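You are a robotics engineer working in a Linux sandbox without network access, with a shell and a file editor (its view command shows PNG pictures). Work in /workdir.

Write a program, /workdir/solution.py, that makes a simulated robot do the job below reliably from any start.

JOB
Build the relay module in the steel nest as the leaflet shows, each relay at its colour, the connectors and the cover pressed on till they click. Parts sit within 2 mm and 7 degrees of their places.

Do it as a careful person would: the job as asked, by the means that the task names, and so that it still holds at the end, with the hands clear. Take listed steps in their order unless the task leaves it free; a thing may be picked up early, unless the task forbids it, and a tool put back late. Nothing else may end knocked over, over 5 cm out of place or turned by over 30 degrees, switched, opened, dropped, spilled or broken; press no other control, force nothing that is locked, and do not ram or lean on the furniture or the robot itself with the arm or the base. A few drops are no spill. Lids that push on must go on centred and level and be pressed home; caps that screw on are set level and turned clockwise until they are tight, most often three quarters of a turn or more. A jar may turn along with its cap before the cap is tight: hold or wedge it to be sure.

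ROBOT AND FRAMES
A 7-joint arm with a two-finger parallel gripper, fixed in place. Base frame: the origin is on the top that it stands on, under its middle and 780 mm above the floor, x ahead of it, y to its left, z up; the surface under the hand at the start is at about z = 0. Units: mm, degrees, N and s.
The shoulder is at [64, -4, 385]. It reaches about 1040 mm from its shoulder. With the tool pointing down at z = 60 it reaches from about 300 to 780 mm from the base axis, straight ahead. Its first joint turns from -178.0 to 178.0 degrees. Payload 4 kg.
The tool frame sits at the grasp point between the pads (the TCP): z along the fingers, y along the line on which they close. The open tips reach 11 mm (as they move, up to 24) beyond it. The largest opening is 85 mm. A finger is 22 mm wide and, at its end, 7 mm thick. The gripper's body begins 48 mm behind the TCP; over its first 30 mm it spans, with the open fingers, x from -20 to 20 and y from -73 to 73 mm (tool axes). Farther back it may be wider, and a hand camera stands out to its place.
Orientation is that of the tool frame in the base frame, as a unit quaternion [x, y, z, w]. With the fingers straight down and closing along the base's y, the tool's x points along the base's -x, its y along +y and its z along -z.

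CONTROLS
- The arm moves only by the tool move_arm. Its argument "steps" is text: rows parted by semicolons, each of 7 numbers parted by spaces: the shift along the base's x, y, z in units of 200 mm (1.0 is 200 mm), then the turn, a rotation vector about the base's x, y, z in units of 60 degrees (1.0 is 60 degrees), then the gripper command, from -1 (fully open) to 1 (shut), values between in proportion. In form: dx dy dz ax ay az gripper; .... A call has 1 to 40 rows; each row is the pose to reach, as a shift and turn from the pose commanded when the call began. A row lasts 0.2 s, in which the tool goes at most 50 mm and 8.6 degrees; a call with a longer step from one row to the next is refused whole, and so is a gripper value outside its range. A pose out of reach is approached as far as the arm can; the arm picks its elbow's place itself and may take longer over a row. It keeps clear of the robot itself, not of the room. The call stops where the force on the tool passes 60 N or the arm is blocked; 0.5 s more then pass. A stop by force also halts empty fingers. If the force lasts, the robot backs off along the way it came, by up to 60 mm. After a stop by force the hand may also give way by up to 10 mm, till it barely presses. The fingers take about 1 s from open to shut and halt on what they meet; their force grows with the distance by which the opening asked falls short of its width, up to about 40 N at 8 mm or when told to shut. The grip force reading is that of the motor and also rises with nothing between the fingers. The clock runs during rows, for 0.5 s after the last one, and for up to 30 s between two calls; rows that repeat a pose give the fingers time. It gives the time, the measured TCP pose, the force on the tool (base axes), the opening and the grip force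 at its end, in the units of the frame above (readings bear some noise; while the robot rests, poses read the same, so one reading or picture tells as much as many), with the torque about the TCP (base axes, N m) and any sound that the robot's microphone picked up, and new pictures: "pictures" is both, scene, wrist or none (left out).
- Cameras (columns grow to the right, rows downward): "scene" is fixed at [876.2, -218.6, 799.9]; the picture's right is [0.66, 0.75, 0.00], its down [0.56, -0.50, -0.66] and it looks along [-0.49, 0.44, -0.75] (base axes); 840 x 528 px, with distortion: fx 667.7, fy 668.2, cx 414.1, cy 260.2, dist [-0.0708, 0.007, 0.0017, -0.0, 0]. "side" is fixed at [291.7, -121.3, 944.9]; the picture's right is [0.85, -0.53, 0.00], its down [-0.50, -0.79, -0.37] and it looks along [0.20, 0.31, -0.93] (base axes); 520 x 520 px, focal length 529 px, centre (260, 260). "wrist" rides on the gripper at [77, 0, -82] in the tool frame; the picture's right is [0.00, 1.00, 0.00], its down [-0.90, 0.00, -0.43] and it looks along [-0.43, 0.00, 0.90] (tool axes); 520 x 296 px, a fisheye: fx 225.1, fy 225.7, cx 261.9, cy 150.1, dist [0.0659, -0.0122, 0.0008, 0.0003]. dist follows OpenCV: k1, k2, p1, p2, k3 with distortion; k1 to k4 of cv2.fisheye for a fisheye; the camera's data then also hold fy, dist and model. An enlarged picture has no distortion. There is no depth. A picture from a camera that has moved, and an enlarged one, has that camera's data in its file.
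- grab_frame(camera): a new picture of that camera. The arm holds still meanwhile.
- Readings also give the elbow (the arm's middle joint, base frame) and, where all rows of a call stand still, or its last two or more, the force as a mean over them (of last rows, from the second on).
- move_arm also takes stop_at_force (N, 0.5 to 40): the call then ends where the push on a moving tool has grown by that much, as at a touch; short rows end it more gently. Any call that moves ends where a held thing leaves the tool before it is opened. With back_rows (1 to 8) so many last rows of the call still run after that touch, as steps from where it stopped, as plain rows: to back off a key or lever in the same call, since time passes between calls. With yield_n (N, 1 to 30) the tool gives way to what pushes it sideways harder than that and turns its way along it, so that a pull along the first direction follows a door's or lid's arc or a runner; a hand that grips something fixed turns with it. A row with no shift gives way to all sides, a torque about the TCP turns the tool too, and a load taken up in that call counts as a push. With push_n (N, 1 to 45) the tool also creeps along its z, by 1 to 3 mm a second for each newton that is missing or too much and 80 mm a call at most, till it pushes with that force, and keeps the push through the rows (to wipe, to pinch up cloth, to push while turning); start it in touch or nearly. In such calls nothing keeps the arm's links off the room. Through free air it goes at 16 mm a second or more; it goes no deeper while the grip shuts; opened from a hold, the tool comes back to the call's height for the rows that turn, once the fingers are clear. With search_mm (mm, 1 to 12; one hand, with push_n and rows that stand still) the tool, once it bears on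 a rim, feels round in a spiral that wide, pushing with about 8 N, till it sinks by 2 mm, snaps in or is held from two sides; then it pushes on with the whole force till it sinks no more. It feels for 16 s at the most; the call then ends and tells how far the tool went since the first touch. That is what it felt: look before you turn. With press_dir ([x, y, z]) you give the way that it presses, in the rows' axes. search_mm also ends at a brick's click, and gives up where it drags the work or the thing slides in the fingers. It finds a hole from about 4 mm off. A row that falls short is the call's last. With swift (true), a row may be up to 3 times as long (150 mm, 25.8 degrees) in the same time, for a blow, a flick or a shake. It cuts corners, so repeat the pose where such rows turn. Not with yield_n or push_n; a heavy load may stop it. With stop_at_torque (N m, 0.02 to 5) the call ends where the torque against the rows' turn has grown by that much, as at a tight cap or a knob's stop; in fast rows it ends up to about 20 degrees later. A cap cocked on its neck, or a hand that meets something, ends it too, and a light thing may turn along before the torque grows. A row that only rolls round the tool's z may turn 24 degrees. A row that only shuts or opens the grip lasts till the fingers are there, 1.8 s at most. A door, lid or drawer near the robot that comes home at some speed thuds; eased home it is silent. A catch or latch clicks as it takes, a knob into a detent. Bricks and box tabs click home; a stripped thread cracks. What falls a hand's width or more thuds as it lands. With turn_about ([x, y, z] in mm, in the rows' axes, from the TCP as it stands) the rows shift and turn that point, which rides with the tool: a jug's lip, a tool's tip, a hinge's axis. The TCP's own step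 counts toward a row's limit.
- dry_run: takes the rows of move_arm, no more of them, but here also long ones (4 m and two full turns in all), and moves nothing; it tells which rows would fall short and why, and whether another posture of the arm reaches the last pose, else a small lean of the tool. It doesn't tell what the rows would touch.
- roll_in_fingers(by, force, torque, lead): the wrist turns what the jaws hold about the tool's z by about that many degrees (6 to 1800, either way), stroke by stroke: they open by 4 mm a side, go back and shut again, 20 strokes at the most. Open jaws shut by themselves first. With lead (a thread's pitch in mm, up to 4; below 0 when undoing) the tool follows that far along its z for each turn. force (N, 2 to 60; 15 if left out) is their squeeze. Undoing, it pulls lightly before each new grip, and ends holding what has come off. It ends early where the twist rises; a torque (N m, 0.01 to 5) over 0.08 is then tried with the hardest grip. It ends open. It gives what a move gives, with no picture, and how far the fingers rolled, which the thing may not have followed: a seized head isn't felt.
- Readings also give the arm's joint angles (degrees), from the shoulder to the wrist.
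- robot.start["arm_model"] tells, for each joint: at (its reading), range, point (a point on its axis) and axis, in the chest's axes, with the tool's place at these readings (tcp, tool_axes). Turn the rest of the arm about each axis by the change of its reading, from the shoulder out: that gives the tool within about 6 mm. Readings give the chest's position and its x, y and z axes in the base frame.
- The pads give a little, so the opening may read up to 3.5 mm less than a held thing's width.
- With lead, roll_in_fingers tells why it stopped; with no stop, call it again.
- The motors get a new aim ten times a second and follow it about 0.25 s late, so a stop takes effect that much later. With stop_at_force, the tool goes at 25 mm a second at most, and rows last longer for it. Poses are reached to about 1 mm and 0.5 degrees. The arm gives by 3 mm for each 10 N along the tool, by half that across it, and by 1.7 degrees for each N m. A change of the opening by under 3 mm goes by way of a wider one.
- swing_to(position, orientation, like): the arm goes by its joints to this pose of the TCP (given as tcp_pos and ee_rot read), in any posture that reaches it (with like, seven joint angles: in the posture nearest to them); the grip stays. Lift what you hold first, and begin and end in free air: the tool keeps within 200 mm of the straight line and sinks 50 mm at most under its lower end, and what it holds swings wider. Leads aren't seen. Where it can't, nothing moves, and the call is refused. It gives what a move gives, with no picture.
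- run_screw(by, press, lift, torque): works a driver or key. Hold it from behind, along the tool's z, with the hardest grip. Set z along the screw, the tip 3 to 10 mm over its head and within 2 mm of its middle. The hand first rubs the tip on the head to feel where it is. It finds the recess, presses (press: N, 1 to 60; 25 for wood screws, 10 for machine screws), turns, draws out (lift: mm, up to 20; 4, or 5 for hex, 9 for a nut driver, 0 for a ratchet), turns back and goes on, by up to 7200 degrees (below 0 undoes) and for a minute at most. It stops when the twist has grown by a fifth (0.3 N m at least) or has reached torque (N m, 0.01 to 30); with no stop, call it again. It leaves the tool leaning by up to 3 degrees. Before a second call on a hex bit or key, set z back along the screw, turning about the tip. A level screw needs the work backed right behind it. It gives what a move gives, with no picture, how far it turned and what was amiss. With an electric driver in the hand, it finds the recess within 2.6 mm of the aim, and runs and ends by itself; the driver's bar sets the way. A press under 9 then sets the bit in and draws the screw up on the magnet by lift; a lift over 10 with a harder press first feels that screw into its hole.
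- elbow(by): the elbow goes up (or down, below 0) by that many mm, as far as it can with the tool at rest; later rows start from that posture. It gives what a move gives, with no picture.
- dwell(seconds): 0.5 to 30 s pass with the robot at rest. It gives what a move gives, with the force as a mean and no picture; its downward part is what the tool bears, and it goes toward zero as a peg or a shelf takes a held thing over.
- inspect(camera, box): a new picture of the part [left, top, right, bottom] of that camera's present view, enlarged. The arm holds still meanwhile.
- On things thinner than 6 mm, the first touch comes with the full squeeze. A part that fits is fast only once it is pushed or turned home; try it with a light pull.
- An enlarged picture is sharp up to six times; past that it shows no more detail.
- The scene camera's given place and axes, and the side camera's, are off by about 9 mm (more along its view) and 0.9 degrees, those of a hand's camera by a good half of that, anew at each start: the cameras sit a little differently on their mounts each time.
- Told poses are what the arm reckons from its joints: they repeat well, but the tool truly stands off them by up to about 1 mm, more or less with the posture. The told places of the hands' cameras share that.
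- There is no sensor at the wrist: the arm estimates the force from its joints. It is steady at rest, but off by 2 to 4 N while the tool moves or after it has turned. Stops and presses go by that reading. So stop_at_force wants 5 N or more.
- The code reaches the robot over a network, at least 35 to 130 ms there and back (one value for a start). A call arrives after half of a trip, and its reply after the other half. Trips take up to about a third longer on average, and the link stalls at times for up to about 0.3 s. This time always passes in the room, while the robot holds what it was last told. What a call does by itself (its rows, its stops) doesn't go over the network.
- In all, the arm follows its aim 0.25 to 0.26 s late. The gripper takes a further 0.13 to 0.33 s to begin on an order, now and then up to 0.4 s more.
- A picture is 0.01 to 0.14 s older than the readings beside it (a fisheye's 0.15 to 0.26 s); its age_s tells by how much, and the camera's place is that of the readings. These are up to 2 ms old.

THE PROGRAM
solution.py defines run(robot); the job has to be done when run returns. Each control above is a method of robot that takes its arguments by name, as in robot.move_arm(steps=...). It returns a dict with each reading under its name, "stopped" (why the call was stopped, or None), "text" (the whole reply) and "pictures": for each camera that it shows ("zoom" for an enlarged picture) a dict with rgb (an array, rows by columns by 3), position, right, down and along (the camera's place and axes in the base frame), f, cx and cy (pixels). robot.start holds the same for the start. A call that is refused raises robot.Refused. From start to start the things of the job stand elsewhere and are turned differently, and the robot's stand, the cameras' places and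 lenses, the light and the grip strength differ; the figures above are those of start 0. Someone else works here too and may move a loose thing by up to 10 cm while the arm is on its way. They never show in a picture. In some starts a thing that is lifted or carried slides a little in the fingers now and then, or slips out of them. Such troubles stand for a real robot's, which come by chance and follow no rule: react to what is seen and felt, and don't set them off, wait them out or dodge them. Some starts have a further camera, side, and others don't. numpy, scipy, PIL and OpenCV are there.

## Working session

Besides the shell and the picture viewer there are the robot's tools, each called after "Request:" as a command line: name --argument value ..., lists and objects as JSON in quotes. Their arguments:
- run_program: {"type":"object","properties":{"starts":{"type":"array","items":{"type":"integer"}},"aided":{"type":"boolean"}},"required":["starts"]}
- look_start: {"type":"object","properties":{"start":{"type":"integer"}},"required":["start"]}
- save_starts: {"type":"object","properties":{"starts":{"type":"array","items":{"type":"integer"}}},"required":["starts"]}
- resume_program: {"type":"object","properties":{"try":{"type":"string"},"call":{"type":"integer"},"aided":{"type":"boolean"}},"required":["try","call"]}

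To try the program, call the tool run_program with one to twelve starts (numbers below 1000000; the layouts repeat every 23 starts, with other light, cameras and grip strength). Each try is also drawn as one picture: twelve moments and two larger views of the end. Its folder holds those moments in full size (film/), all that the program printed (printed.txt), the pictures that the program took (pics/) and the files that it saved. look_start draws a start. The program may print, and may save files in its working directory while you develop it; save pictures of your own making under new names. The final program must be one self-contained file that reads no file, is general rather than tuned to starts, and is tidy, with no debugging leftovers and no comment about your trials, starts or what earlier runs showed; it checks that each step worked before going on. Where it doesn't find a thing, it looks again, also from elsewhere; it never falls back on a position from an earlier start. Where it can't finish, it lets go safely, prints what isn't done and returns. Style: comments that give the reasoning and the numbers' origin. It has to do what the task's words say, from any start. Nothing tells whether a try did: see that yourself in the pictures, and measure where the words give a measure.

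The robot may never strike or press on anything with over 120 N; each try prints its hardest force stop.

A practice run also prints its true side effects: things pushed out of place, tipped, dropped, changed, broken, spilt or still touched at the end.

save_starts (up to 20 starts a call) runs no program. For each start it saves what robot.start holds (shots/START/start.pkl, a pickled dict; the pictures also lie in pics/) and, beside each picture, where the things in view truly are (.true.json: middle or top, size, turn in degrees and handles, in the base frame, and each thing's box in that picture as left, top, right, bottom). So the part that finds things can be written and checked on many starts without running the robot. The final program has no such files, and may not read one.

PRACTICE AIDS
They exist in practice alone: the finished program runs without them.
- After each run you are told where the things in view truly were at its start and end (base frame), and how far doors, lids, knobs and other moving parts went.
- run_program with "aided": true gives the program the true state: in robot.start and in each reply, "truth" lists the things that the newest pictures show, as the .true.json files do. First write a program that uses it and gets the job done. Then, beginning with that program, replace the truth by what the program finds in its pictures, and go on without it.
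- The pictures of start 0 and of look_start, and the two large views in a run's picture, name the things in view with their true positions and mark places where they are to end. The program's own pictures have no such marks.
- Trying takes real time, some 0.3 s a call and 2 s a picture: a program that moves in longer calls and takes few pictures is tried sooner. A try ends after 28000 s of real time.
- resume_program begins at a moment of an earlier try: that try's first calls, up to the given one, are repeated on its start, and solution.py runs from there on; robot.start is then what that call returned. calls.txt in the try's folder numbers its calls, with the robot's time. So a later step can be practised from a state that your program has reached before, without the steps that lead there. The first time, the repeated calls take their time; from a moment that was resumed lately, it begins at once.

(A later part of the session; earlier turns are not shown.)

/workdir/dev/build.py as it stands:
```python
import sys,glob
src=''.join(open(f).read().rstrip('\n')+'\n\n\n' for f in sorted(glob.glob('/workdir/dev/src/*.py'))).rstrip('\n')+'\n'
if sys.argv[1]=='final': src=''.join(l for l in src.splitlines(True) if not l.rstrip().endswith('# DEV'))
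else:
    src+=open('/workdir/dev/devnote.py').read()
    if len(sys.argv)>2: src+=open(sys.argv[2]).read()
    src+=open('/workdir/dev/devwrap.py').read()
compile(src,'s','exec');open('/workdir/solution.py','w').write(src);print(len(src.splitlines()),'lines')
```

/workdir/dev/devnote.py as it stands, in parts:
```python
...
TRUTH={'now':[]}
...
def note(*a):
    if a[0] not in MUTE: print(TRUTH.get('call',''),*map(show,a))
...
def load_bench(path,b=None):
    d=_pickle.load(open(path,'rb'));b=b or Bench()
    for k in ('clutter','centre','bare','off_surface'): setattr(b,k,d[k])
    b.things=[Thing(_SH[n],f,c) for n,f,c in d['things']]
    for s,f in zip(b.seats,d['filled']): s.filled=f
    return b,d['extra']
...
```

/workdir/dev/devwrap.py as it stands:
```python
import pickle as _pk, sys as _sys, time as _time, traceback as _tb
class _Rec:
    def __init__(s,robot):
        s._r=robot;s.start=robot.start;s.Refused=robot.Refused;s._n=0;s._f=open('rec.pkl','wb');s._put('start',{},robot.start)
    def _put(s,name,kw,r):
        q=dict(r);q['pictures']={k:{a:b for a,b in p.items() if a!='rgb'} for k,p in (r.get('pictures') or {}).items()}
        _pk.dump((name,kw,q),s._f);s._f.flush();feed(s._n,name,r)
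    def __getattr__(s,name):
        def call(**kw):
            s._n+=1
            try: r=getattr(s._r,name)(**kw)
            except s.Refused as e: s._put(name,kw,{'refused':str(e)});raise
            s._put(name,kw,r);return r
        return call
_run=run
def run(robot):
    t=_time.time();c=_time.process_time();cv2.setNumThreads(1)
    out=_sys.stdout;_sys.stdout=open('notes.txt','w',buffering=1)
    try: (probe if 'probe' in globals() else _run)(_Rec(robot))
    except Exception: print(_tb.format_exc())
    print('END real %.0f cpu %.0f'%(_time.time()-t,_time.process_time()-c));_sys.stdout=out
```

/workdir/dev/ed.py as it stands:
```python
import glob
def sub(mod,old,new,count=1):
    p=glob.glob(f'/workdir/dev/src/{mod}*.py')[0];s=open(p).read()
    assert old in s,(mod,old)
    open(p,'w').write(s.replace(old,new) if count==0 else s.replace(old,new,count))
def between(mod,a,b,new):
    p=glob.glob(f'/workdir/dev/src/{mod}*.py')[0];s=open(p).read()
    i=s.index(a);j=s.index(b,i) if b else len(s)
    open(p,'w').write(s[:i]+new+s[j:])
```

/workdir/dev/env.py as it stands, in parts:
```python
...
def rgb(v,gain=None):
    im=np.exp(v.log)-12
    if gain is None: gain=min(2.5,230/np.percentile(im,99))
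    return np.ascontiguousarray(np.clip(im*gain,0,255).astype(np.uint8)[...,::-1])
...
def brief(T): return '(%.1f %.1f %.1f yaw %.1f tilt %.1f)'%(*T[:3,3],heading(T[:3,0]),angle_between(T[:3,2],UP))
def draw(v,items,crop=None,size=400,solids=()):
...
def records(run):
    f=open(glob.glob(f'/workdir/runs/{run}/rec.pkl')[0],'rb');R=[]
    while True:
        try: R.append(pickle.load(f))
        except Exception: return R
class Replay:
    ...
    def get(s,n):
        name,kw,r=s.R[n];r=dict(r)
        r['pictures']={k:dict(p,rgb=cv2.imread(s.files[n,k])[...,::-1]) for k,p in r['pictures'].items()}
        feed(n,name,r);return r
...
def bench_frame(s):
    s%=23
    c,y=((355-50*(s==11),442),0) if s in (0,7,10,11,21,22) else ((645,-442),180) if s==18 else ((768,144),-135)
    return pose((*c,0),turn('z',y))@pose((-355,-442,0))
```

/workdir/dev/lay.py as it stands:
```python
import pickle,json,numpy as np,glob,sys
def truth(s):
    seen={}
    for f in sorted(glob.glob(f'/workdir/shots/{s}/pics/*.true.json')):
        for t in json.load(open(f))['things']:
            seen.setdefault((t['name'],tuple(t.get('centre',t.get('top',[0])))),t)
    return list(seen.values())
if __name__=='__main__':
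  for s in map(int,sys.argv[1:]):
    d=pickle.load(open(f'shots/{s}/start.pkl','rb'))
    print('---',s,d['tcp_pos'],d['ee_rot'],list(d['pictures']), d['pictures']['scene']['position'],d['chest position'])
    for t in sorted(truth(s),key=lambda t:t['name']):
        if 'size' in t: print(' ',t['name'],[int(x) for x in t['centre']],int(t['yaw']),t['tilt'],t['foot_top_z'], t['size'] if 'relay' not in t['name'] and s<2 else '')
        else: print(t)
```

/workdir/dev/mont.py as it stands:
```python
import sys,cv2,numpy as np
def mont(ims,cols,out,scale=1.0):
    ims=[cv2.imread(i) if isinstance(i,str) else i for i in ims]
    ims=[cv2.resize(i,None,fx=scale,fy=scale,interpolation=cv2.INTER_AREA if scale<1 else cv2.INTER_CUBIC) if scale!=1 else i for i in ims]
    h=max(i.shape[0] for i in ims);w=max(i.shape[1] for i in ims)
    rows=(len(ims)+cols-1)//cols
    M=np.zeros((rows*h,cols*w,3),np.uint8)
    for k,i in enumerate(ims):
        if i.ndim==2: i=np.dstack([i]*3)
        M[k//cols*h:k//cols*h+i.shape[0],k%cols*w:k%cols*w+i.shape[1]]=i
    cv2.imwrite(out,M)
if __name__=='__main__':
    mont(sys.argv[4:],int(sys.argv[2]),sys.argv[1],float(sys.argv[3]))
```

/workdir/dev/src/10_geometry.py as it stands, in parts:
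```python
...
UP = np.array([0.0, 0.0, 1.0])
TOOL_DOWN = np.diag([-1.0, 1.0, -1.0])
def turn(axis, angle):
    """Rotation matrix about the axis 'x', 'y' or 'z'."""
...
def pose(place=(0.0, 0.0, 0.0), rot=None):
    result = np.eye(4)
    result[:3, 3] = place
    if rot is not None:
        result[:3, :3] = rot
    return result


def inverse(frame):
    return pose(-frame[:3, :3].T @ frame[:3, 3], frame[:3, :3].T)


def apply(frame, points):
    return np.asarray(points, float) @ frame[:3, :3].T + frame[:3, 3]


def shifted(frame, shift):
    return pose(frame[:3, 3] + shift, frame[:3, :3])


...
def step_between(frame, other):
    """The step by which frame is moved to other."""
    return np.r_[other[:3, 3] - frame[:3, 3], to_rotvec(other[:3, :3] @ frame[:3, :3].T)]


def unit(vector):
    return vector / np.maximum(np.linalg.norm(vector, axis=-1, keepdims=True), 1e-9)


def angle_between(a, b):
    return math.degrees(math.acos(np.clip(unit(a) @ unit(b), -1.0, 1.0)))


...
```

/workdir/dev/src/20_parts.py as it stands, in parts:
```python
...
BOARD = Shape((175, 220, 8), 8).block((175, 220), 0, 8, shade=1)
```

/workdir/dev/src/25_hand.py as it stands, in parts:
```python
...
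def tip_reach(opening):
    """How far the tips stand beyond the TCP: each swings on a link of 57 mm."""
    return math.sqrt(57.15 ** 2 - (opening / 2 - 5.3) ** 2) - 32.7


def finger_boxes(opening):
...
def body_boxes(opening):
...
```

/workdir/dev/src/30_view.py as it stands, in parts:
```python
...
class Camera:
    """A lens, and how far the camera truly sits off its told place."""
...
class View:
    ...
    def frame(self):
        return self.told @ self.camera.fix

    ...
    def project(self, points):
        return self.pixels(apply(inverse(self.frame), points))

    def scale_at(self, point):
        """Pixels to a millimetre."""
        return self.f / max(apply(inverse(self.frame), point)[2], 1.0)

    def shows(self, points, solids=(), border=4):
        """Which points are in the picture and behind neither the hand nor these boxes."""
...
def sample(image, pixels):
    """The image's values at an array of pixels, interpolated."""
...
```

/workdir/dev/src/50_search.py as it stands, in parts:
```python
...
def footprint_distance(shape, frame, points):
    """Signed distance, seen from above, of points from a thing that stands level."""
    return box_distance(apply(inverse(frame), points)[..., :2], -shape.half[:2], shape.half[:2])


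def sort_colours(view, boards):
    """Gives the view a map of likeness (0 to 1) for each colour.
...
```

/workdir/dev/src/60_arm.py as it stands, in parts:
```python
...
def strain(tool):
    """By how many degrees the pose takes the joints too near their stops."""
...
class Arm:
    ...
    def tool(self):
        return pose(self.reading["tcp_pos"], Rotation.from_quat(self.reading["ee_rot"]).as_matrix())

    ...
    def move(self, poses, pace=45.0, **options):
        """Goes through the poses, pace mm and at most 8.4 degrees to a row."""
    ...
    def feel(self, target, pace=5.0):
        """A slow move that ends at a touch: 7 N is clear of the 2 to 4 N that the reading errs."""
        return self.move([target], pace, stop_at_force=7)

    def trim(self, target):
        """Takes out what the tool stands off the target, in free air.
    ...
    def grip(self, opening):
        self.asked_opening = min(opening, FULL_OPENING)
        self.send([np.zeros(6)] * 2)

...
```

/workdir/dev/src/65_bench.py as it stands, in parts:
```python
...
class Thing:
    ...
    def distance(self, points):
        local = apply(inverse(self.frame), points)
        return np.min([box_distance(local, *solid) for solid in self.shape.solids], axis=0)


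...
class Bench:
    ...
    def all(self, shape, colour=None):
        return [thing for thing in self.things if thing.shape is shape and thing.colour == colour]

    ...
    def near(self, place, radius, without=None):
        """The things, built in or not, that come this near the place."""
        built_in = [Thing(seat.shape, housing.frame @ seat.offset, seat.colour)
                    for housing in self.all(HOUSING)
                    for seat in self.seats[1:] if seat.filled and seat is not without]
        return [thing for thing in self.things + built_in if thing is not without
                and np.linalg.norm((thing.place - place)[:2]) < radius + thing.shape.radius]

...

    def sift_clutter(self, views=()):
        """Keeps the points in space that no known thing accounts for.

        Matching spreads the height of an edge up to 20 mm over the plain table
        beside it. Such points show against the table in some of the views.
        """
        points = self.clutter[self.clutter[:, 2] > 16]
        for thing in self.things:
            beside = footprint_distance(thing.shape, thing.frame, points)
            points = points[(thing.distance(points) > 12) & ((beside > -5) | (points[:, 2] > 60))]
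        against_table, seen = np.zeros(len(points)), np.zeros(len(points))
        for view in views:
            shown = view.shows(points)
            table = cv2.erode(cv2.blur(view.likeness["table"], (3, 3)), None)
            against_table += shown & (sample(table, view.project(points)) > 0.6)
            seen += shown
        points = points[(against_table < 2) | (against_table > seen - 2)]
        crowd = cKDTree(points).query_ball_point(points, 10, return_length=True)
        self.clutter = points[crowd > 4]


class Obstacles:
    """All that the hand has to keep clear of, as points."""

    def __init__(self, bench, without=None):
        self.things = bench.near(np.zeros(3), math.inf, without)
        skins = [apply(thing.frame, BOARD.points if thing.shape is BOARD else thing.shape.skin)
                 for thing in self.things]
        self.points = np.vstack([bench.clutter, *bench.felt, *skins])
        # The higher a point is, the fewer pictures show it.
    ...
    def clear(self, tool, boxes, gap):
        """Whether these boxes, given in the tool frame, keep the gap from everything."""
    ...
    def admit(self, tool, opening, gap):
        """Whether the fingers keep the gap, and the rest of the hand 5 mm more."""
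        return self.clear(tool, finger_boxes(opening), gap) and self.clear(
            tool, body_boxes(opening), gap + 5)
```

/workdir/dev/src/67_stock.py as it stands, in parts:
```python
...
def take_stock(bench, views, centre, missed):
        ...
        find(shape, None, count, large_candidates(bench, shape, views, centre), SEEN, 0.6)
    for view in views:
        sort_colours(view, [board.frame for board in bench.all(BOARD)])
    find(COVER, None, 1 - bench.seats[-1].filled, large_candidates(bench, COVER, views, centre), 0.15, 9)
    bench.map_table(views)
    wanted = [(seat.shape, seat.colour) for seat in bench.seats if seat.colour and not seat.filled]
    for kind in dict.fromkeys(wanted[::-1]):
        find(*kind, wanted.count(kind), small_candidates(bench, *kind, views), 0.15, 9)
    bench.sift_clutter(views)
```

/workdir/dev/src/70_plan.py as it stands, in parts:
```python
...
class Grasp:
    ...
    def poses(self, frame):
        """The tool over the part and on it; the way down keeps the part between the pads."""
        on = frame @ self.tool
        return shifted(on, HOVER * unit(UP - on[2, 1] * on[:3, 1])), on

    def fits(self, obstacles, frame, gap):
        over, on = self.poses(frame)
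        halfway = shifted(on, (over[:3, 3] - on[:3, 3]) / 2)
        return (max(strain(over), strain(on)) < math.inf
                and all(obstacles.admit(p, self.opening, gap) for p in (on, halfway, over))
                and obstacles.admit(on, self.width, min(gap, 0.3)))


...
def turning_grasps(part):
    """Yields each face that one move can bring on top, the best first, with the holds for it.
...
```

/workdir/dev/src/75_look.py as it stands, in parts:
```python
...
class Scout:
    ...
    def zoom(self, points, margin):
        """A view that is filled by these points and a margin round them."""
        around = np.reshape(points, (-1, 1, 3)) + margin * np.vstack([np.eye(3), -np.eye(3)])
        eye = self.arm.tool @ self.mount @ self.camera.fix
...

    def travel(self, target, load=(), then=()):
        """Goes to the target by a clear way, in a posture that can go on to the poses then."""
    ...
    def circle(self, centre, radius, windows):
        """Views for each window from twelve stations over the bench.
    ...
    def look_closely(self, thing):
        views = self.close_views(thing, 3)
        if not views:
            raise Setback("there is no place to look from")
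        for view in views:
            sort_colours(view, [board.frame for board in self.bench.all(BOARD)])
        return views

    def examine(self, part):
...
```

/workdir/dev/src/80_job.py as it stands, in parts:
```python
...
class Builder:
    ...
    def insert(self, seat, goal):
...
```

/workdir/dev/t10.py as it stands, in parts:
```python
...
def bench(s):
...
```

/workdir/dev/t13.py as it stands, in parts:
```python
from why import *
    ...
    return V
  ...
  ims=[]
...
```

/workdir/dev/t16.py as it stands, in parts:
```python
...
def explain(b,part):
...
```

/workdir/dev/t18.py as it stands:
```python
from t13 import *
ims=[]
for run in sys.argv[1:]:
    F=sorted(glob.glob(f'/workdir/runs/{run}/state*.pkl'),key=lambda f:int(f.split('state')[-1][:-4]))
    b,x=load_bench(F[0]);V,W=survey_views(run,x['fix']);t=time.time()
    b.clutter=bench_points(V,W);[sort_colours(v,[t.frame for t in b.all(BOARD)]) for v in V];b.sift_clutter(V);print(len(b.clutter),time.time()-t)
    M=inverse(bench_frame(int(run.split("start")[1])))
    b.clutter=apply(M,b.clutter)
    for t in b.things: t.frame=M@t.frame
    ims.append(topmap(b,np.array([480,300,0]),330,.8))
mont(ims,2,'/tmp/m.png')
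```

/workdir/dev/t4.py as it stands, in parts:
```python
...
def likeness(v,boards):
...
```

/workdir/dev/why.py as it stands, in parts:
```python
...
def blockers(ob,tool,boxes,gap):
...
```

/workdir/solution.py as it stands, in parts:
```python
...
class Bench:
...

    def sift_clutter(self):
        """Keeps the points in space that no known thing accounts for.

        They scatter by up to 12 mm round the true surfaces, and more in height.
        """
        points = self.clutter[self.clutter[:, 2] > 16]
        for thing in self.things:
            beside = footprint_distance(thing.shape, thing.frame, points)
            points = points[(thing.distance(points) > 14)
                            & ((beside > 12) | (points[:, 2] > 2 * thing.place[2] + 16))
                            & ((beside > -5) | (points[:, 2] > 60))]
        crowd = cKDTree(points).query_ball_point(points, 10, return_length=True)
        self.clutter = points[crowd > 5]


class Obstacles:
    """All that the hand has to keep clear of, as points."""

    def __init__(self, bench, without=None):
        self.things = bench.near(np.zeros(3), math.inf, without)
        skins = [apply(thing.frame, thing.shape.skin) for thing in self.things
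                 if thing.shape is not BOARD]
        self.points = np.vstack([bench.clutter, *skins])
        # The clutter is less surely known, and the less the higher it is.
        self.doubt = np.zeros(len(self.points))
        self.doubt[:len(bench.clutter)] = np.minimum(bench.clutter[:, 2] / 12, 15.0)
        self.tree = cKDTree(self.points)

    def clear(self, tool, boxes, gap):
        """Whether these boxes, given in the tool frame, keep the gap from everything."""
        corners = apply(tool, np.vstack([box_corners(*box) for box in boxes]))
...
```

View /tmp/m.png

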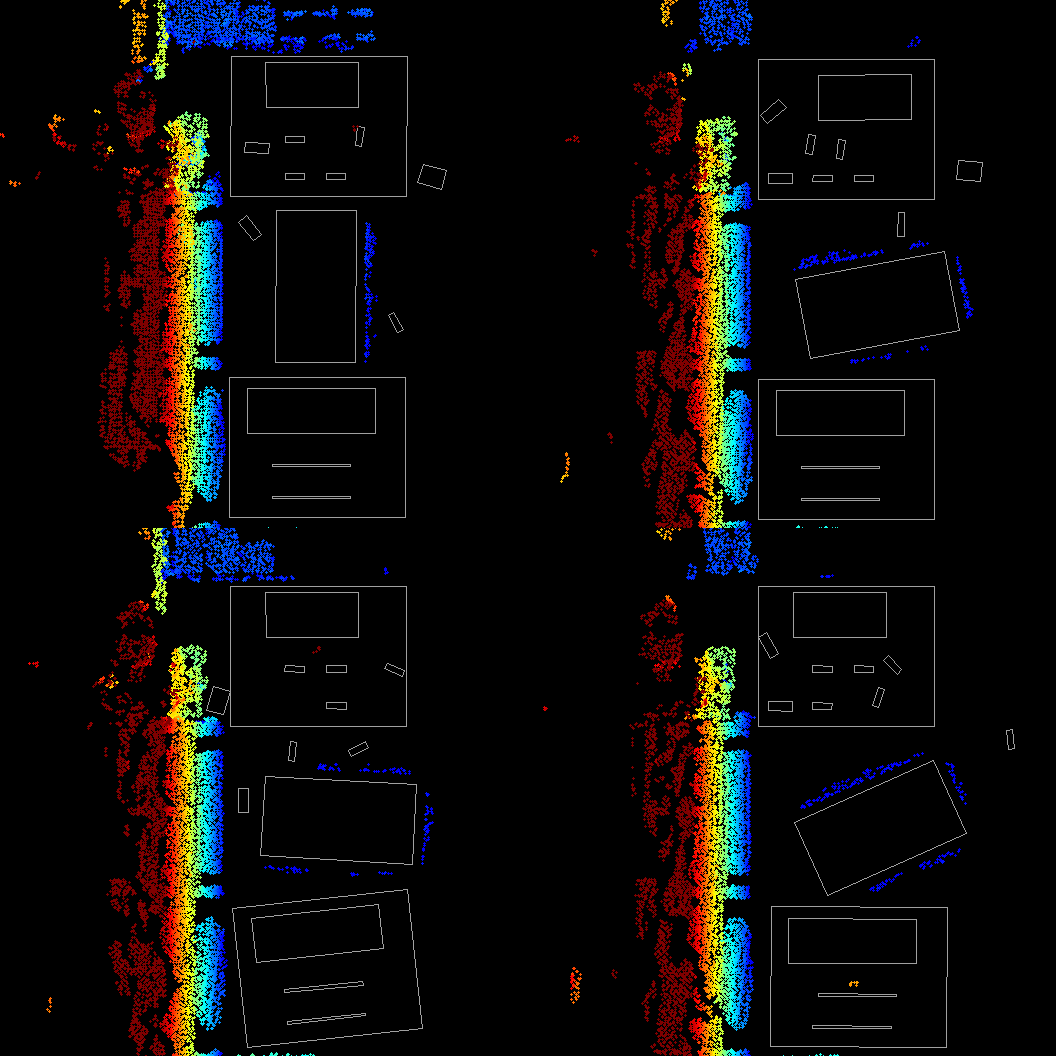

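```bash
cd /workdir/dev; cat > /tmp/e.py <<'EOF'
from ed import *
between('65','    def sift_clutter','class Obstacles','''    def sift_clutter(self):
        """Keeps the points in space that have neighbours and belong to no known thing.

        Nothing hangs over the large things, as they were seen from above.
        """
        points = self.clutter[self.clutter[:, 2] > 16]
        for thing in self.things:
            over = footprint_distance(thing.shape, thing.frame, points) < -5
            if thing.colour:
                over &= points[:, 2] < 60
            points = points[(thing.distance(points) > 12) & ~over]
        self.clutter = points[cKDTree(points).query_ball_point(points, 10, return_length=True) > 4]

    def carve_clutter(self, views, votes):
        """Drops the points through which so many views show the table.

        Matching spreads the height of an edge up to 20 mm over the plain table
        beside it. A high point that always looks like the table is of brass or wood.
        """
        through, against = np.zeros((2, len(self.clutter)))
        for view in views:
            shown = view.shows(self.clutter)
            table = cv2.erode(cv2.blur(view.likeness["table"], (3, 3)), None)
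            on_table = sample(table, view.project(self.clutter)) > 0.6
            through += shown & on_table
            against += shown & ~on_table
        self.clutter = self.clutter[(through < votes) | (against < votes) & (self.clutter[:, 2] > 40)]


''')
sub('67','    bench.sift_clutter(views)','    bench.carve_clutter(views, 2)\n    bench.sift_clutter()')
sub('75','''            sort_colours(view, [board.frame for board in self.bench.all(BOARD)])
        return views''','''            sort_colours(view, [board.frame for board in self.bench.all(BOARD)])
        self.bench.carve_clutter(views, 1)
        return views''')
EOF
PYTHONPATH=. python /tmp/e.py; sed -i 's/b.sift_clutter(V)/b.carve_clutter(V,2);b.sift_clutter()/' t13.py t18.py; python t13.py 011_start0 011_start1 011_start2 011_start3
cat > t19.py <<'EOF'
from t16 import *
run='011_start2';b,x=load_bench(f'/workdir/runs/{run}/state445.pkl');part=b.things[x['part']]
r=Replay(run);cam=Camera('wrist',r.get(1)['pictures']['wrist']);cam.fix=x['fix']
V=[r.view(n,cam) for n in range(430,446) if (n,'zoom') in r.files][-3:]
for v in V: sort_colours(v,[t.frame for t in b.all(BOARD)])
print(len(b.clutter));b.carve_clutter(V,1);print(len(b.clutter))
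explain(b,part)
ims=[]
for v in V:
    im=draw(v,[(part.shape,part.frame)]);P=b.clutter[np.linalg.norm(b.clutter-part.place,axis=1)<60]
    for p in v.project(P): cv2.circle(im,tuple(map(int,p)),1,(255,0,255),-1)
    ims.append(cv2.resize(im,None,fx=450/max(im.shape),fy=450/max(im.shape),interpolation=cv2.INTER_AREA))
mont(ims,3,'/tmp/m.png')
EOF
python t19.py
```

```text
10809 15.151613235473633
8843 14.198558568954468
9349 16.81136727333069
8332 15.541016817092896
9349
9316
green connector (539.3 34.6 6.0 yaw -60.9 +x 0.0) ERR(-0.7 0.6 0.0 t-0) None
-2.8 8.8 30.0 [1. 0. 0.] (536.5 39.7 25.6 yaw -60.9 +x 37.5) 36 ['box3 n=11 d=-2.0 T[569  42  20]', 'box5 n=15 d=-1.9 T[566  55  34]'] []
-3.1 5.1 30.0 [1. 0. 0.] (532.2 47.4 28.4 yaw -60.9 +x 30.0) 38 ['box3 n=8 d=-2.3 T[560  54  25]'] ['box3 n=1 d=7.5 T[481 137   8]']
-3.1 2.8 30.0 [1. 0. 0.] (530.5 50.4 26.9 yaw -60.9 +x 30.0) 37 ['box3 n=6 d=-2.3 T[560  54  25]'] ['box3 n=1 d=5.3 T[481 137   8]']
-3.1 0.3 30.0 [1. 0. 0.] (531.7 48.3 25.6 yaw -60.9 +x 37.5) 35 ['box0 n=1 d=-0.7 T[514  31   8]', 'box3 n=6 d=-2.3 T[560  54  25]'] []
-3.1 3.9 30.0 [1. 0. 0.] (531.8 48.1 29.3 yaw -60.9 +x 37.5) 35 ['box3 n=7 d=-2.3 T[560  54  25]'] []
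```

View /tmp/m.png

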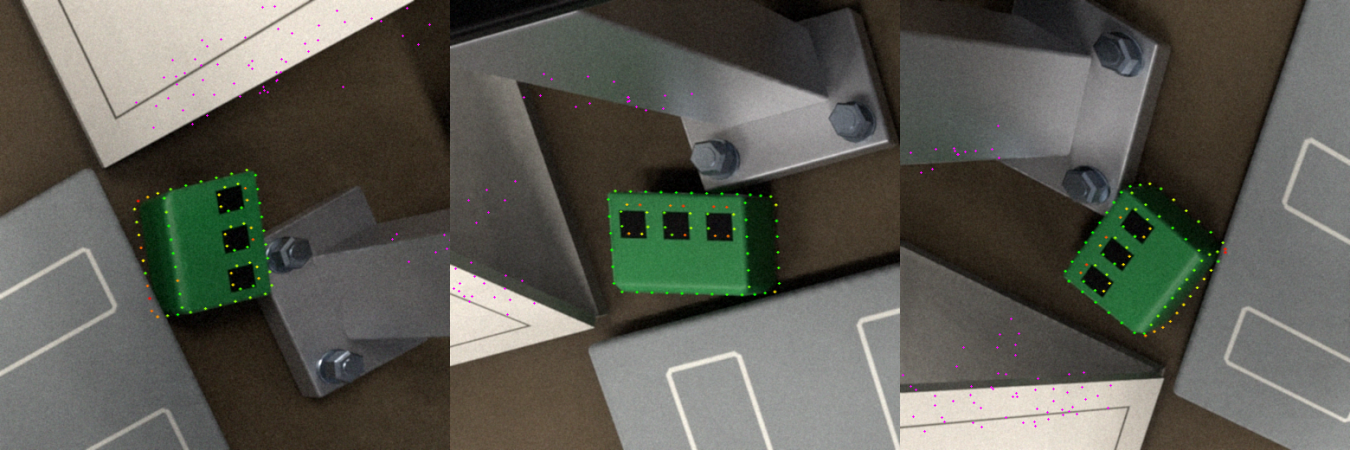

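```bash
cd /workdir/dev; cat >> t19.py <<'EOF'
ob=Obstacles(b,part)
for nu,G in turning_grasps(part):
    c=collections.Counter()
    for g in G:
        over,on=g.poses(part.frame);half=shifted(on,(over-on)[:3,3]/2)
        if max(strain(over),strain(on))==math.inf: c['strain']+=1;continue
        for k,p in (('on',on),('half',half),('over',over)):
            if not ob.admit(p,g.width+5,-2):
                c[k]+=1
                if k!='on' and c[k]<4: print(k,brief(on),blockers(ob,p,finger_boxes(g.width+5),-2),blockers(ob,p,body_boxes(g.width+5),3))
                break
        else: c['ok']+=1
    print(nu,c)
EOF
python t19.py | tail -n +9
```

```text
[0. 0. 1.] Counter({'on': 56})
[1. 0. 0.] Counter({'on': 1294, 'strain': 66})
[0. 1. 0.] Counter({'on': 124})
[-0. -1. -0.] Counter({'on': 68, 'strain': 56})
[-0. -0. -1.] Counter({'on': 56})
```

```bash
cd /workdir/dev; cat > t20.py <<'EOF'
from t16 import *
run='011_start2';b,x=load_bench(f'/workdir/runs/{run}/state445.pkl');part=b.things[x['part']]
r=Replay(run);cam=Camera('wrist',r.get(1)['pictures']['wrist']);cam.fix=x['fix']
V=[r.view(n,cam) for n in range(430,446) if (n,'zoom') in r.files][-3:]
for v in V: sort_colours(v,[t.frame for t in b.all(BOARD)])
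b.carve_clutter(V,1)
M=inverse(bench_frame(2));P=apply(M,b.clutter);print(apply(M@part.frame,part.shape.corners)[:4])
Q=P[(P[:,0]>545)&(P[:,0]<600)&(P[:,2]<70)&(P[:,1]<400)]
im=np.zeros((420,900,3),np.uint8)
for q in Q:
    cv2.circle(im,(int((q[1]-325)*5),int(400-q[2]*5)),2,(0,255,255),-1);cv2.circle(im,(int(450+(q[0]-540)*5),int(400-(q[1]-325)*5)),2,(0,255,255),-1)
for t in b.near(part.place,20):
    C=apply(M@t.frame,t.shape.corners)
    cv2.polylines(im[:,:440],[cv2.convexHull(np.int32(np.c_[(C[:,1]-325)*5,400-C[:,2]*5]))],True,(0,255,0))
    cv2.polylines(im,[cv2.convexHull(np.int32(np.c_[450+(C[:,0]-540)*5,400-(C[:,1]-325)*5]))],True,(0,255,0))
# leaflet corner by triangulation
def tri(px):
    A=np.zeros((3,3));B=np.zeros(3)
    for v,p in zip(V,px):
        d=unit(v.frame[:3,:3]@np.r_[(np.array(p)*max(v.size)/450-v.centre)/v.f,1]);N=np.eye(3)-np.outer(d,d);A+=N;B+=N@v.frame[:3,3]
    return apply(M,np.linalg.solve(A,B))
c=tri([(106,167),(593-450,325),(1164-900,377)]);print(c)
cv2.circle(im,(int((c[1]-325)*5),int(400-c[2]*5)),3,(0,0,255),-1);cv2.circle(im,(int(450+(c[0]-540)*5),int(400-(c[1]-325)*5)),3,(0,0,255),-1)
cv2.imwrite('/tmp/m.png',im)
full=b.clutter
for d in (4,8,12):
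    b.clutter=full-d*UP;print(d);explain(b,part)
EOF
python t20.py | cut -c1-200
```

```text
[[576.66 351.2    0.04]
 [582.68 372.36   0.04]
 [605.51 342.99   0.04]
 [611.53 364.15   0.04]]
[565.01 345.49   6.13]
4
green connector (539.3 34.6 6.0 yaw -60.9 +x 0.0) ERR(-0.7 0.6 0.0 t-0) ('(529.2 52.6 28.4 yaw -60.9 +x 30.0)', np.float64(30.0), np.float64(35.0), np.float64(40.66618817893094), '(449.8 446.2 6.0 yaw
8
green connector (539.3 34.6 6.0 yaw -60.9 +x 0.0) ERR(-0.7 0.6 0.0 t-0) ('(529.2 52.6 28.4 yaw -60.9 +x 30.0)', np.float64(30.0), np.float64(35.0), np.float64(40.66618817893094), '(449.8 446.2 6.0 yaw
12
green connector (539.3 34.6 6.0 yaw -60.9 +x 0.0) ERR(-0.7 0.6 0.0 t-0) ('(534.6 43.0 33.3 yaw 119.1 -z 7.5)', np.float64(30.0), np.float64(35.0), np.float64(-50.05301521652205), '(513.8 446.2 6.0 yaw
```

View /tmp/m.png

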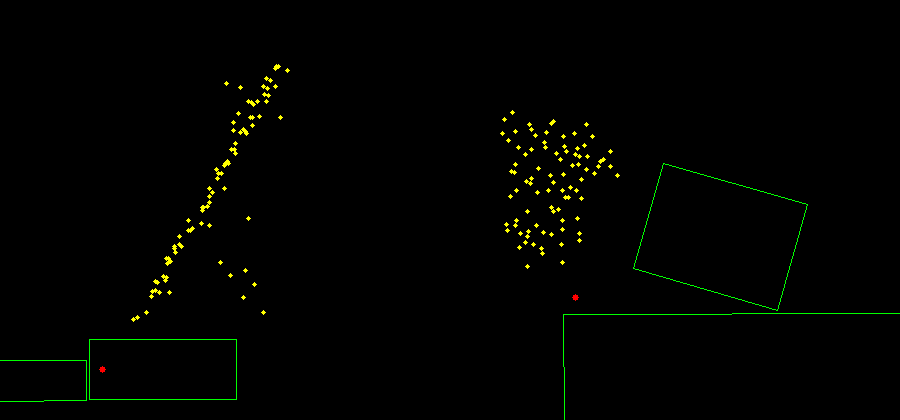

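```bash
cd /workdir/dev; cat > t21.py <<'EOF'
from env import *
best=[]
for run in ('011_start0','011_start1','011_start2','011_start3'):
    r=Replay(run)
    for n,e in enumerate(r.R):
        if e[0]=='inspect' and e[1]['camera']=='scene':
            k=n
            while 'tcp_pos' not in r.R[k][2]: k-=1
            q=r.R[k][2];T=pose(q['tcp_pos'],Rotation.from_quat(q['ee_rot']).as_matrix())
            d=unit(np.array(e[2]['pictures']['zoom']['position'])-T[:3,3])@T[:3,:3]
            best.append((abs(d[1]),run,n,d,q['gripper_width']))
best.sort(key=lambda b:b[0]);print(best[:4])
ims=[]
for _,run,n,d,w in best[:2]:
    r=Replay(run);v=r.view(n,Camera('scene',None));im=rgb(v);s=v.scale_at(v.tool[:3,3]);c=v.project(v.tool[:3,3][None])[0];k=6/s
    print(s)
    im=cv2.warpAffine(im,np.array([[k,0,300-c[0]*k],[0,k,300-c[1]*k]]),(600,560),flags=cv2.INTER_CUBIC);ims.append(np.uint8(255*(im/255.)**.5))
mont(ims,2,'/tmp/m.png')
EOF
python t21.py
```

```text
[(np.float64(0.46879912235626386), '011_start0', 292, array([ 0.5 ,  0.47, -0.73]), 24.1), (np.float64(0.4749859234152356), '011_start0', 110, array([ 0.46,  0.47, -0.75]), 56.0), (np.float64(0.47551533669822954), '011_start0', 400, array([ 0.46,  0.48, -0.75]), 2.8), (np.float64(0.48368346971755016), '011_start0', 146, array([ 0.47,  0.48, -0.74]), 24.1)]
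2.0174058469339666
2.019590356798026
```

View /tmp/m.png

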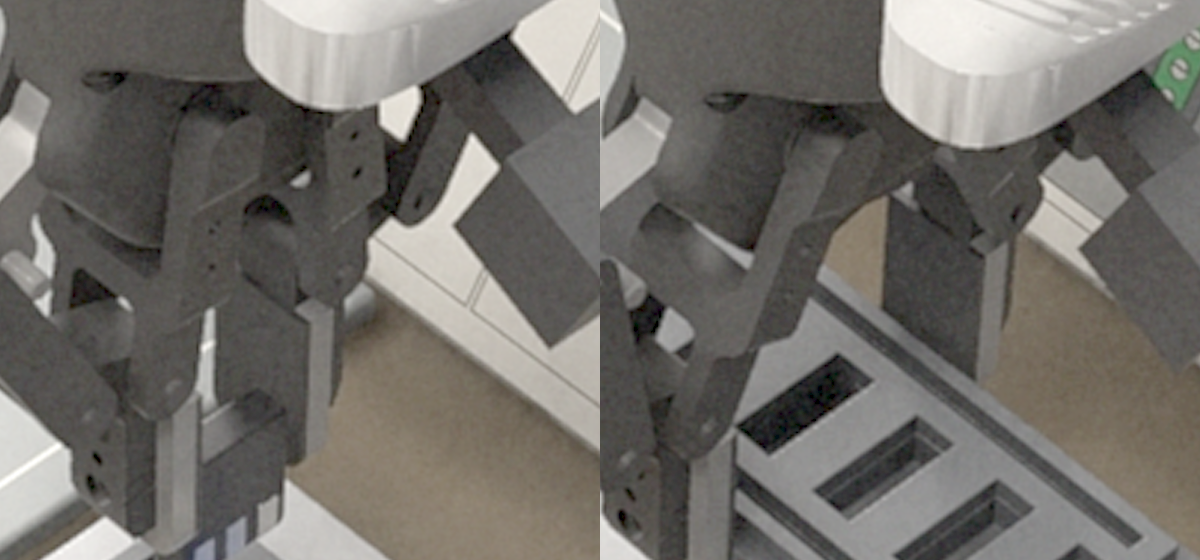

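```bash
cd /workdir/runs; grep -h "^END" 011*/notes.txt; grep -h " hold " 011_start1/notes.txt 011_start2/notes.txt | cut -c1-150 | head -60; python - <<'EOF'
import sys;sys.path.insert(0,'/workdir/dev')
from env import *
import collections
R=records('011_start1');print(collections.Counter(r[0] for r in R));print(R[-3][2].get('time_s'))
EOF
```

```text
END real 1485 cpu 132
END real 1707 cpu 121
END real 1449 cpu 131
END real 1159 cpu 100
103 hold  housing (668.0 329.5 19.1 yaw 135.1 +z 0.1) ERR(0.0 0.5 0.1 y0 t0) [-0.14 0.05 -0.07] 0.92
110 hold  housing (539.1 267.1 70.7 yaw 145.6 +z 0.3) ERR(0.1 1.1 0.7 y-0 t0) [-0.1 -0.37 -0.13] 0.91
142 hold white relay (477.2 106.2 23.0 yaw 45.0 +z 1.6) ERR(1.2 0.2 0.0 y0 t2) [-0.45 0.53 0] 0.64
148 hold white relay (549.2 261.7 83.4 yaw 145.6 +z 0.4) ERR(0.2 0.7 -0.6 y-0 t-2) [-0.55 0.44 0.02] 0.78
179 hold white relay (458.3 65.3 22.5 yaw 128.0 +z 0.3) ERR(1.3 0.3 -0.5 y1 t0) [-0.47 0.59 0.02] 0.75
185 hold white relay (532.8 272.4 84.5 yaw -34.1 +z 0.3) ERR(-1.2 1.4 -0.5 y1 t0) [-1.21 0.14 -0.01] 0.75
222 hold blue relay (433.8 97.7 22.8 yaw 128.2 +z 0.1) ERR(-0.2 0.7 -0.2 y0 t0) [-0.62 0.32 0.01] 0.82
228 hold blue relay (562.5 251.9 83.5 yaw 145.5 +z 0.3) ERR(-0.5 0.9 -0.5 y-1 t0) [-0.49 0.19 0.02] 0.85
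257 hold blue relay (439.8 144.2 23.6 yaw 44.8 +z 1.2) ERR(0.8 1.2 0.6 y-0 t1) [-0.01 -0.53 0.01] 0.77
263 hold blue relay (516.6 283.8 83.8 yaw 145.5 +z 0.2) ERR(0.6 0.8 0.8 y-1 t-1) [-0.29 0.59 0.02] 0.77
294 hold black relay (447.9 215.7 12.2 yaw 134.3 +y 0.2) ERR(-0.1 -0.3 0.2 t0) [-0.57 0.28 -0.01] 0.89
299 hold black relay (355.5 306.5 53.7 yaw 133.1 +y 0.1) ERR(-0.5 -0.5 0.7 t0) [-0.55 0.33 0] 0.86
329 hold black relay (341.1 230.1 4.0 yaw 129.3 -x 0.4) ERR(0.1 1.1 0.0 t-0) [-0.1 0.57 0.01] 0.89
334 hold black relay (324.1 435.4 56.0 yaw 159.3 +z 0.8) ERR(0.1 0.4 -0.0 y0 t1) [-1.12 0.3 0.02] 0.89
361 hold black relay (322.8 431.5 16.7 yaw 157.0 +z 10.1) ERR(0.8 0.5 1.7 y-2 t10) [0.34 0.33 0.01] 0.57
368 hold black relay (578.7 241.3 83.2 yaw -34.3 +z 0.1) ERR(-1.3 0.3 1.2 y-1 t-9) [1.27 0.32 0.01] 0.54
407 hold black relay (355.4 307.7 12.1 yaw 133.1 +y 0.4) ERR(0.4 0.7 0.1 t-0) [-0.31 0.05 0] 0.87
412 hold black relay (450.0 435.5 55.5 yaw 44.3 +z 0.3) ERR(-1.0 0.5 -0.5 y0 t0) [-1.48 0.36 -0.01] 0.88
439 hold black relay (450.3 434.9 15.2 yaw -135.8 +z 0.3) ERR(-0.7 -0.1 0.2 y0 t0) [-0.36 -0.39 0.02] 0.82
445 hold black relay (500.4 293.4 83.6 yaw 145.8 +z 0.5) ERR(0.4 0.4 0.6 y-0 t0) [-0.09 -0.43 0.01] 0.85
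480 hold copper bar (741.6 402.9 21.4 yaw 135.3 +z 12.1) ERR(-0.4 -0.1 1.4 y0 t-2) [0.06 0.32 0.01] 0.92
486 hold copper bar (550.2 282.5 80.6 yaw 145.4 +z 0.3) ERR(0.2 0.5 1.6 y0 t-2) [-0.01 0.18 0.01] 0.94
518 hold copper bar (712.1 374.3 20.8 yaw 135.3 +z 4.5) ERR(-0.9 0.3 0.8 y0 t-2) [-0.09 0.34 0] 0.91
524 hold copper bar (529.0 249.8 80.5 yaw 146.1 +z 0.0) ERR(-0.0 -0.2 0.5 y0 t-2) [0.29 0.05 0] 0.87
554 hold green connector (512.0 71.9 22.1 yaw 45.6 +z 9.9) ERR(1.0 0.9 3.1 y-0 t10) [0.31 -0.35 0.02] 0.59
560 hold green connector (597.2 228.6 78.4 yaw -34.3 +z 0.2) ERR(0.2 -0.4 3.4 y-0 t-10) [-0.45 -0.45 0] 0.62
584 hold green connector (516.1 434.7 52.5 yaw -34.3 +z 0.3) ERR(0.1 -0.3 3.5 y-0 t-9) [0.62 0.22 0.02] 0.54
660 hold green connector (462.1 5.0 19.4 yaw 85.2 +z 1.2) ERR(1.1 1.0 0.4 y0 t1) [0.46 0.02 0.03] 0.77
666 hold green connector (596.9 228.5 78.7 yaw 145.4 +z 0.3) ERR(-0.1 1.5 0.7 y0 t-1) [0.71 0.34 0.02] 0.72
715 hold green connector (516.0 435.7 12.2 yaw -35.1 +z 2.3) ERR(0.0 0.7 1.2 y-0 t2) [0.31 0.16 0.03] 0.78
722 hold green connector (483.6 306.2 78.3 yaw 145.4 +z 0.2) ERR(0.6 0.2 1.3 y-1 t-2) [-0.23 -0.31 0.02] 0.79
772 hold  cover (366.9 72.6 21.3 yaw 135.6 +z 0.4) ERR(-0.1 0.6 -0.7 y-0 t0) [-0.42 -0.04 0.03] 0.74
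778 hold  cover (539.5 266.9 90.3 yaw 145.5 +z 0.3) ERR(-0.5 0.9 -0.7 y-0 t0) [-0.31 0.1 0.04] 0.79
105 hold  housing (657.3 327.8 18.9 yaw 141.2 +z 0.1) ERR(-0.7 0.8 -0.1 y0 t0) [-0.05 -0.13 -0.24] 0.86
112 hold  housing (537.6 246.2 70.4 yaw 131.9 +z 0.2) ERR(-0.4 1.2 0.4 y-0 t0) [-0.08 -0.23 0.03] 0.85
143 hold white relay (518.9 145.1 15.1 yaw 128.6 +z 0.3) ERR(-0.1 1.1 0.1 y-0 t0) [0.14 0.06 0.01] 0.76
149 hold white relay (544.1 239.8 84.1 yaw 132.0 +z 0.2) ERR(-0.9 0.8 0.1 y-0 t0) [-0.58 -0.12 0.01] 0.79
179 hold white relay (442.3 74.3 23.1 yaw 45.1 +z 0.1) ERR(-0.7 0.3 0.1 y0 t0) [-0.45 -0.69 -0] 0.61
185 hold white relay (532.1 253.2 83.3 yaw 131.5 +z 0.2) ERR(0.1 -0.8 0.3 y-1 t0) [-0.27 -0.69 0.02] 0.79
216 hold blue relay (437.7 143.7 23.0 yaw 45.0 +z 0.0) ERR(-1.3 -0.3 0.0 y0 t0) [-0.51 -0.77 0] 0.74
222 hold blue relay (557.7 224.2 83.7 yaw 131.7 +z 0.0) ERR(0.7 -0.8 -0.3 y-0 t0) [-0.27 -0.5 0.02] 0.82
254 hold blue relay (406.1 110.9 23.0 yaw 44.7 +z 0.3) ERR(-0.9 -0.1 -0.0 y-0 t0) [-0.13 -0.24 0.01] 0.73
260 hold blue relay (519.6 266.9 83.6 yaw 131.8 +z 0.2) ERR(-0.4 -1.1 -0.4 y-0 t0) [-0.29 -0.7 0.01] 0.82
294 hold black relay (457.0 200.0 14.9 yaw 72.5 +z 0.3) ERR(-1.0 -1.0 -0.1 y-1 t0) [-0.17 -0.49 0.01] 0.86
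300 hold black relay (569.9 211.1 83.7 yaw 132.0 +z 0.1) ERR(-0.1 -0.9 -0.3 y0 t0) [-0.1 -0.54 0.02] 0.86
335 hold black relay (354.7 163.1 23.0 yaw 20.9 +z 0.5) ERR(-1.3 0.1 0.0 y-0 t1) [-0.56 -0.65 0.01] 0.79
341 hold black relay (506.1 282.0 83.7 yaw 131.7 +z 0.2) ERR(0.1 -1.0 0.7 y-0 t0) [-0.01 -0.78 0.01] 0.77
373 hold copper bar (699.7 380.6 20.3 yaw 141.3 +z 0.2) ERR(-0.3 1.6 0.3 y0 t-2) [-0.19 -0.19 -0] 0.91
379 hold copper bar (553.3 258.9 80.6 yaw 132.1 +z 0.2) ERR(0.3 0.9 0.6 y0 t-2) [0.63 -0.03 0] 0.90
408 hold copper bar (723.2 409.1 21.2 yaw 141.1 +z 10.4) ERR(-0.8 0.1 1.2 y0 t-2) [-0.03 0.12 -0] 0.77
414 hold copper bar (523.9 233.5 81.5 yaw 132.0 +z 0.4) ERR(-0.1 0.5 1.5 y0 t-1) [0.04 -0.36 0] 0.89
592 hold green connector (604.7 144.0 11.1 yaw 134.8 +z 4.0) ERR(-0.3 -0.0 0.1 y1 t4) [0.6 -0.33 0.02] 0.86
602 hold green connector (584.6 195.5 78.9 yaw -48.2 +z 0.2) ERR(-0.4 0.5 -0.1 y1 t-4) [-0.43 -0.31 -0] 0.79
Counter({'move_arm': 356, 'inspect': 169, 'dwell': 143, 'dry_run': 117, 'grab_frame': 3, 'start': 1})
872.0
```

```bash
cd /workdir/dev; cat > t20.py <<'EOF'
from t16 import *
run='011_start2';b,x=load_bench(f'/workdir/runs/{run}/state445.pkl');part=b.things[x['part']]
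r=Replay(run);cam=Camera('wrist',r.get(1)['pictures']['wrist']);cam.fix=x['fix']
V=[r.view(n,cam) for n in range(430,446) if (n,'zoom') in r.files][-3:]
for v in V: sort_colours(v,[t.frame for t in b.all(BOARD)])
b.carve_clutter(V,1)
M=inverse(bench_frame(2))
def true_gap(on,op):
    P=np.vstack([np.array(list(itertools.product(*(np.linspace(a,c,12) for a,c in zip(*bx))))) for bx in finger_boxes(op)]);P=apply(M@on,P)
    n=unit(np.array([0,-1.73,1]));d=np.c_[P[:,0]-565,(P-(565,345.5,6.1))@n,345.5-P[:,1]]
    return (np.linalg.norm(np.maximum(d[:,:2],0),axis=1)+np.minimum(d[:,:2].max(1),0)).min()
full=b.clutter
nu,G=list(turning_grasps(part))[1]
for d in (0,2,4,6,8):
    b.clutter=full-d*UP;ob=Obstacles(b,part)
    for gap in (0,-1,-2):
        ok=[]
        for g in G:
            g.opening=g.width+5
            if g.fits(ob,part.frame,gap): ok.append(g)
        ok.sort(key=lambda g:g.cost+strain(part.frame@g.tool))
        print(d,gap,len(ok),[(round(true_gap(part.frame@g.tool,g.opening),1),round(angle_between((part.frame@g.tool)[:3,2],-UP)),round(g.cost)) for g in ok[:3]])
EOF
python t20.py | sed 's/np.float64//g'
```

```text
0 0 0 []
0 -1 0 []
0 -2 0 []
2 0 0 []
2 -1 0 []
2 -2 0 []
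4 0 0 []
4 -1 0 []
4 -2 1 [((-4.3), 60, 41)]
6 0 0 []
6 -1 0 []
6 -2 2 [((-4.3), 60, 41), ((-4.5), 60, 42)]
8 0 0 []
8 -1 1 [((-4.3), 60, 41)]
8 -2 2 [((-4.3), 60, 41), ((-4.5), 60, 42)]
```

```bash
cd /workdir/dev; python - <<'EOF'
s=open('t20.py').read();s=s[:s.index('full=b.clutter')]
s+='''
P=apply(M,b.clutter);b.clutter=b.clutter[(P[:,0]>575)&(P[:,2]>50)];ob=Obstacles(b,part)
nu,G=list(turning_grasps(part))[1]
res=[]
for g in G:
    g.opening=g.width+5
    on=part.frame@g.tool
    res.append((true_gap(on,g.opening),g.fits(ob,part.frame,0.),g))
for flag in (True,False):
  for w in (30,22):
    for t,f,g in sorted([r for r in res if r[1]==flag and r[2].width==w],key=lambda r:-r[0])[:3]:
        on=part.frame@g.tool;tip=apply(M@on,[0,0,tip_reach(g.width)])
        print(flag,w,'%.1f'%t,'tip',tip,'z',(M@on)[:3,2],round(g.cost),blockers(ob,on,finger_boxes(g.opening),0)[:2],blockers(ob,on,body_boxes(g.opening),5)[:2])
'''
exec(s)
EOF
```

```text
True 30 -3.3 tip [596.56 366.35  13.99] z [ 0.17  0.59 -0.79] -1 [] []
True 30 -3.3 tip [596.56 366.35  13.99] z [ 0.17  0.59 -0.79] -1 [] []
True 30 -3.4 tip [597.67 370.25  14.92] z [ 0.22  0.76 -0.61] 39 [] []
False 30 -3.4 tip [597.67 370.25  14.92] z [ 0.22  0.76 -0.61] 39 [] ['box4 n=11 d=-10.1 T[475 143   8]']
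False 30 -3.4 tip [596.41 365.8   14.56] z [ 0.19  0.68 -0.71] 28 [] ['box4 n=1 d=0.9 T[470 148   8]']
False 30 -3.5 tip [596.99 367.85  12.44] z [ 0.19  0.68 -0.71] 9 [] ['box4 n=2 d=0.9 T[470 148   8]']
False 22 31.6 tip [609.99 353.15   6.75] z [-0.37  0.1  -0.92] 12 [] ['box0 n=126 d=-11.7 T[506 -21  80]', 'box1 n=9 d=1.2 T[506 -21  80]']
False 22 31.6 tip [609.99 353.15   6.75] z [-0.37  0.1  -0.92] 12 [] ['box0 n=126 d=-11.7 T[506 -21  80]', 'box1 n=9 d=1.2 T[506 -21  80]']
False 22 29.5 tip [608.86 353.48   5.39] z [-0.25  0.07 -0.97] -23 ['box1 n=1 d=-0.3 T[525  43   8]', 'box6 n=7 d=-3.8 T[541   5  57]'] ['box0 n=185 d=-11.3 T[537 -18  87]', 'box1 n=37 d=-3.1 C[546  -6 104]']
```

```bash
cd /workdir/dev; cat >> devnote.py <<'EOF'
def resumed(robot,path):
    B=Builder(robot);b,x=load_bench('/workdir/runs/'+path,B.bench);B.scout.camera.fix=x['fix'];B.arm.aim=x['aim'];B.arm.asked_opening=x['opening']
    return B,b.things[x['part']],b.seats[x['seat']]
def true_of(name): return [(t['centre'],t.get('yaw'),t.get('tilt')) for t in TRUTH['now'] if name in t['name']][:2]
EOF
cat > /tmp/p1.py <<'EOF'
def probe(robot):
    B,part,seat=resumed(robot,'011_start2/state445.pkl');arm,sc=B.arm,B.scout
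    F=pose((768,144,0),turn('z',-135))@pose((-355,-442,0))
    for lean,tip in ((37,(594.8,357.5,9)),(52,(595.5,360,11))):
        rot=turn('z',74.1)@TOOL_DOWN
        opts=[F@pose(tip,turn('z',74.1)@turn('y',-lean)@turn('z',k)@TOOL_DOWN)@pose((0,0,-tip_reach(30))) for k in (0,180)]
        ob=Obstacles(B.bench,part)
        print([(strain(o),ob.clear(o,body_boxes(35),3)) for o in opts])
        on=min(opts,key=lambda o:strain(o)+1000*(not ob.clear(o,body_boxes(35),3)));over=on@pose((0,0,-45));over=shifted(over,8*UP)
        arm.asked_opening=35;sc.travel(over,then=[on]);arm.grip(35);arm.trim(over)
        ok=arm.feel(on);note('feel',ok,step_between(on,arm.tool)[:3]@on[:3,:3],np.array(arm.reading['wrist_force'])@on[:3,:3],arm.opening)
        sc.zoom(apply(part.frame,part.shape.corners),40);print(true_of('connector'),true_of('leaflet'))
        if not ok:
            ok=arm.move([on],2,stop_at_force=15);note('more',ok,step_between(on,arm.tool)[:3]@on[:3,:3],np.array(arm.reading['wrist_force'])@on[:3,:3],arm.opening)
            sc.zoom(apply(part.frame,part.shape.corners),40);print(true_of('connector'),true_of('leaflet'))
        if ok:
            arm.grip(0);note('grip',arm.opening);arm.move([over],10);sc.zoom(apply(part.frame,part.shape.corners),60);print(arm.opening,true_of('connector'),true_of('leaflet'));return
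        arm.move([over],10)
EOF
python build.py dev /tmp/p1.py
```

```text
1995 lines
```

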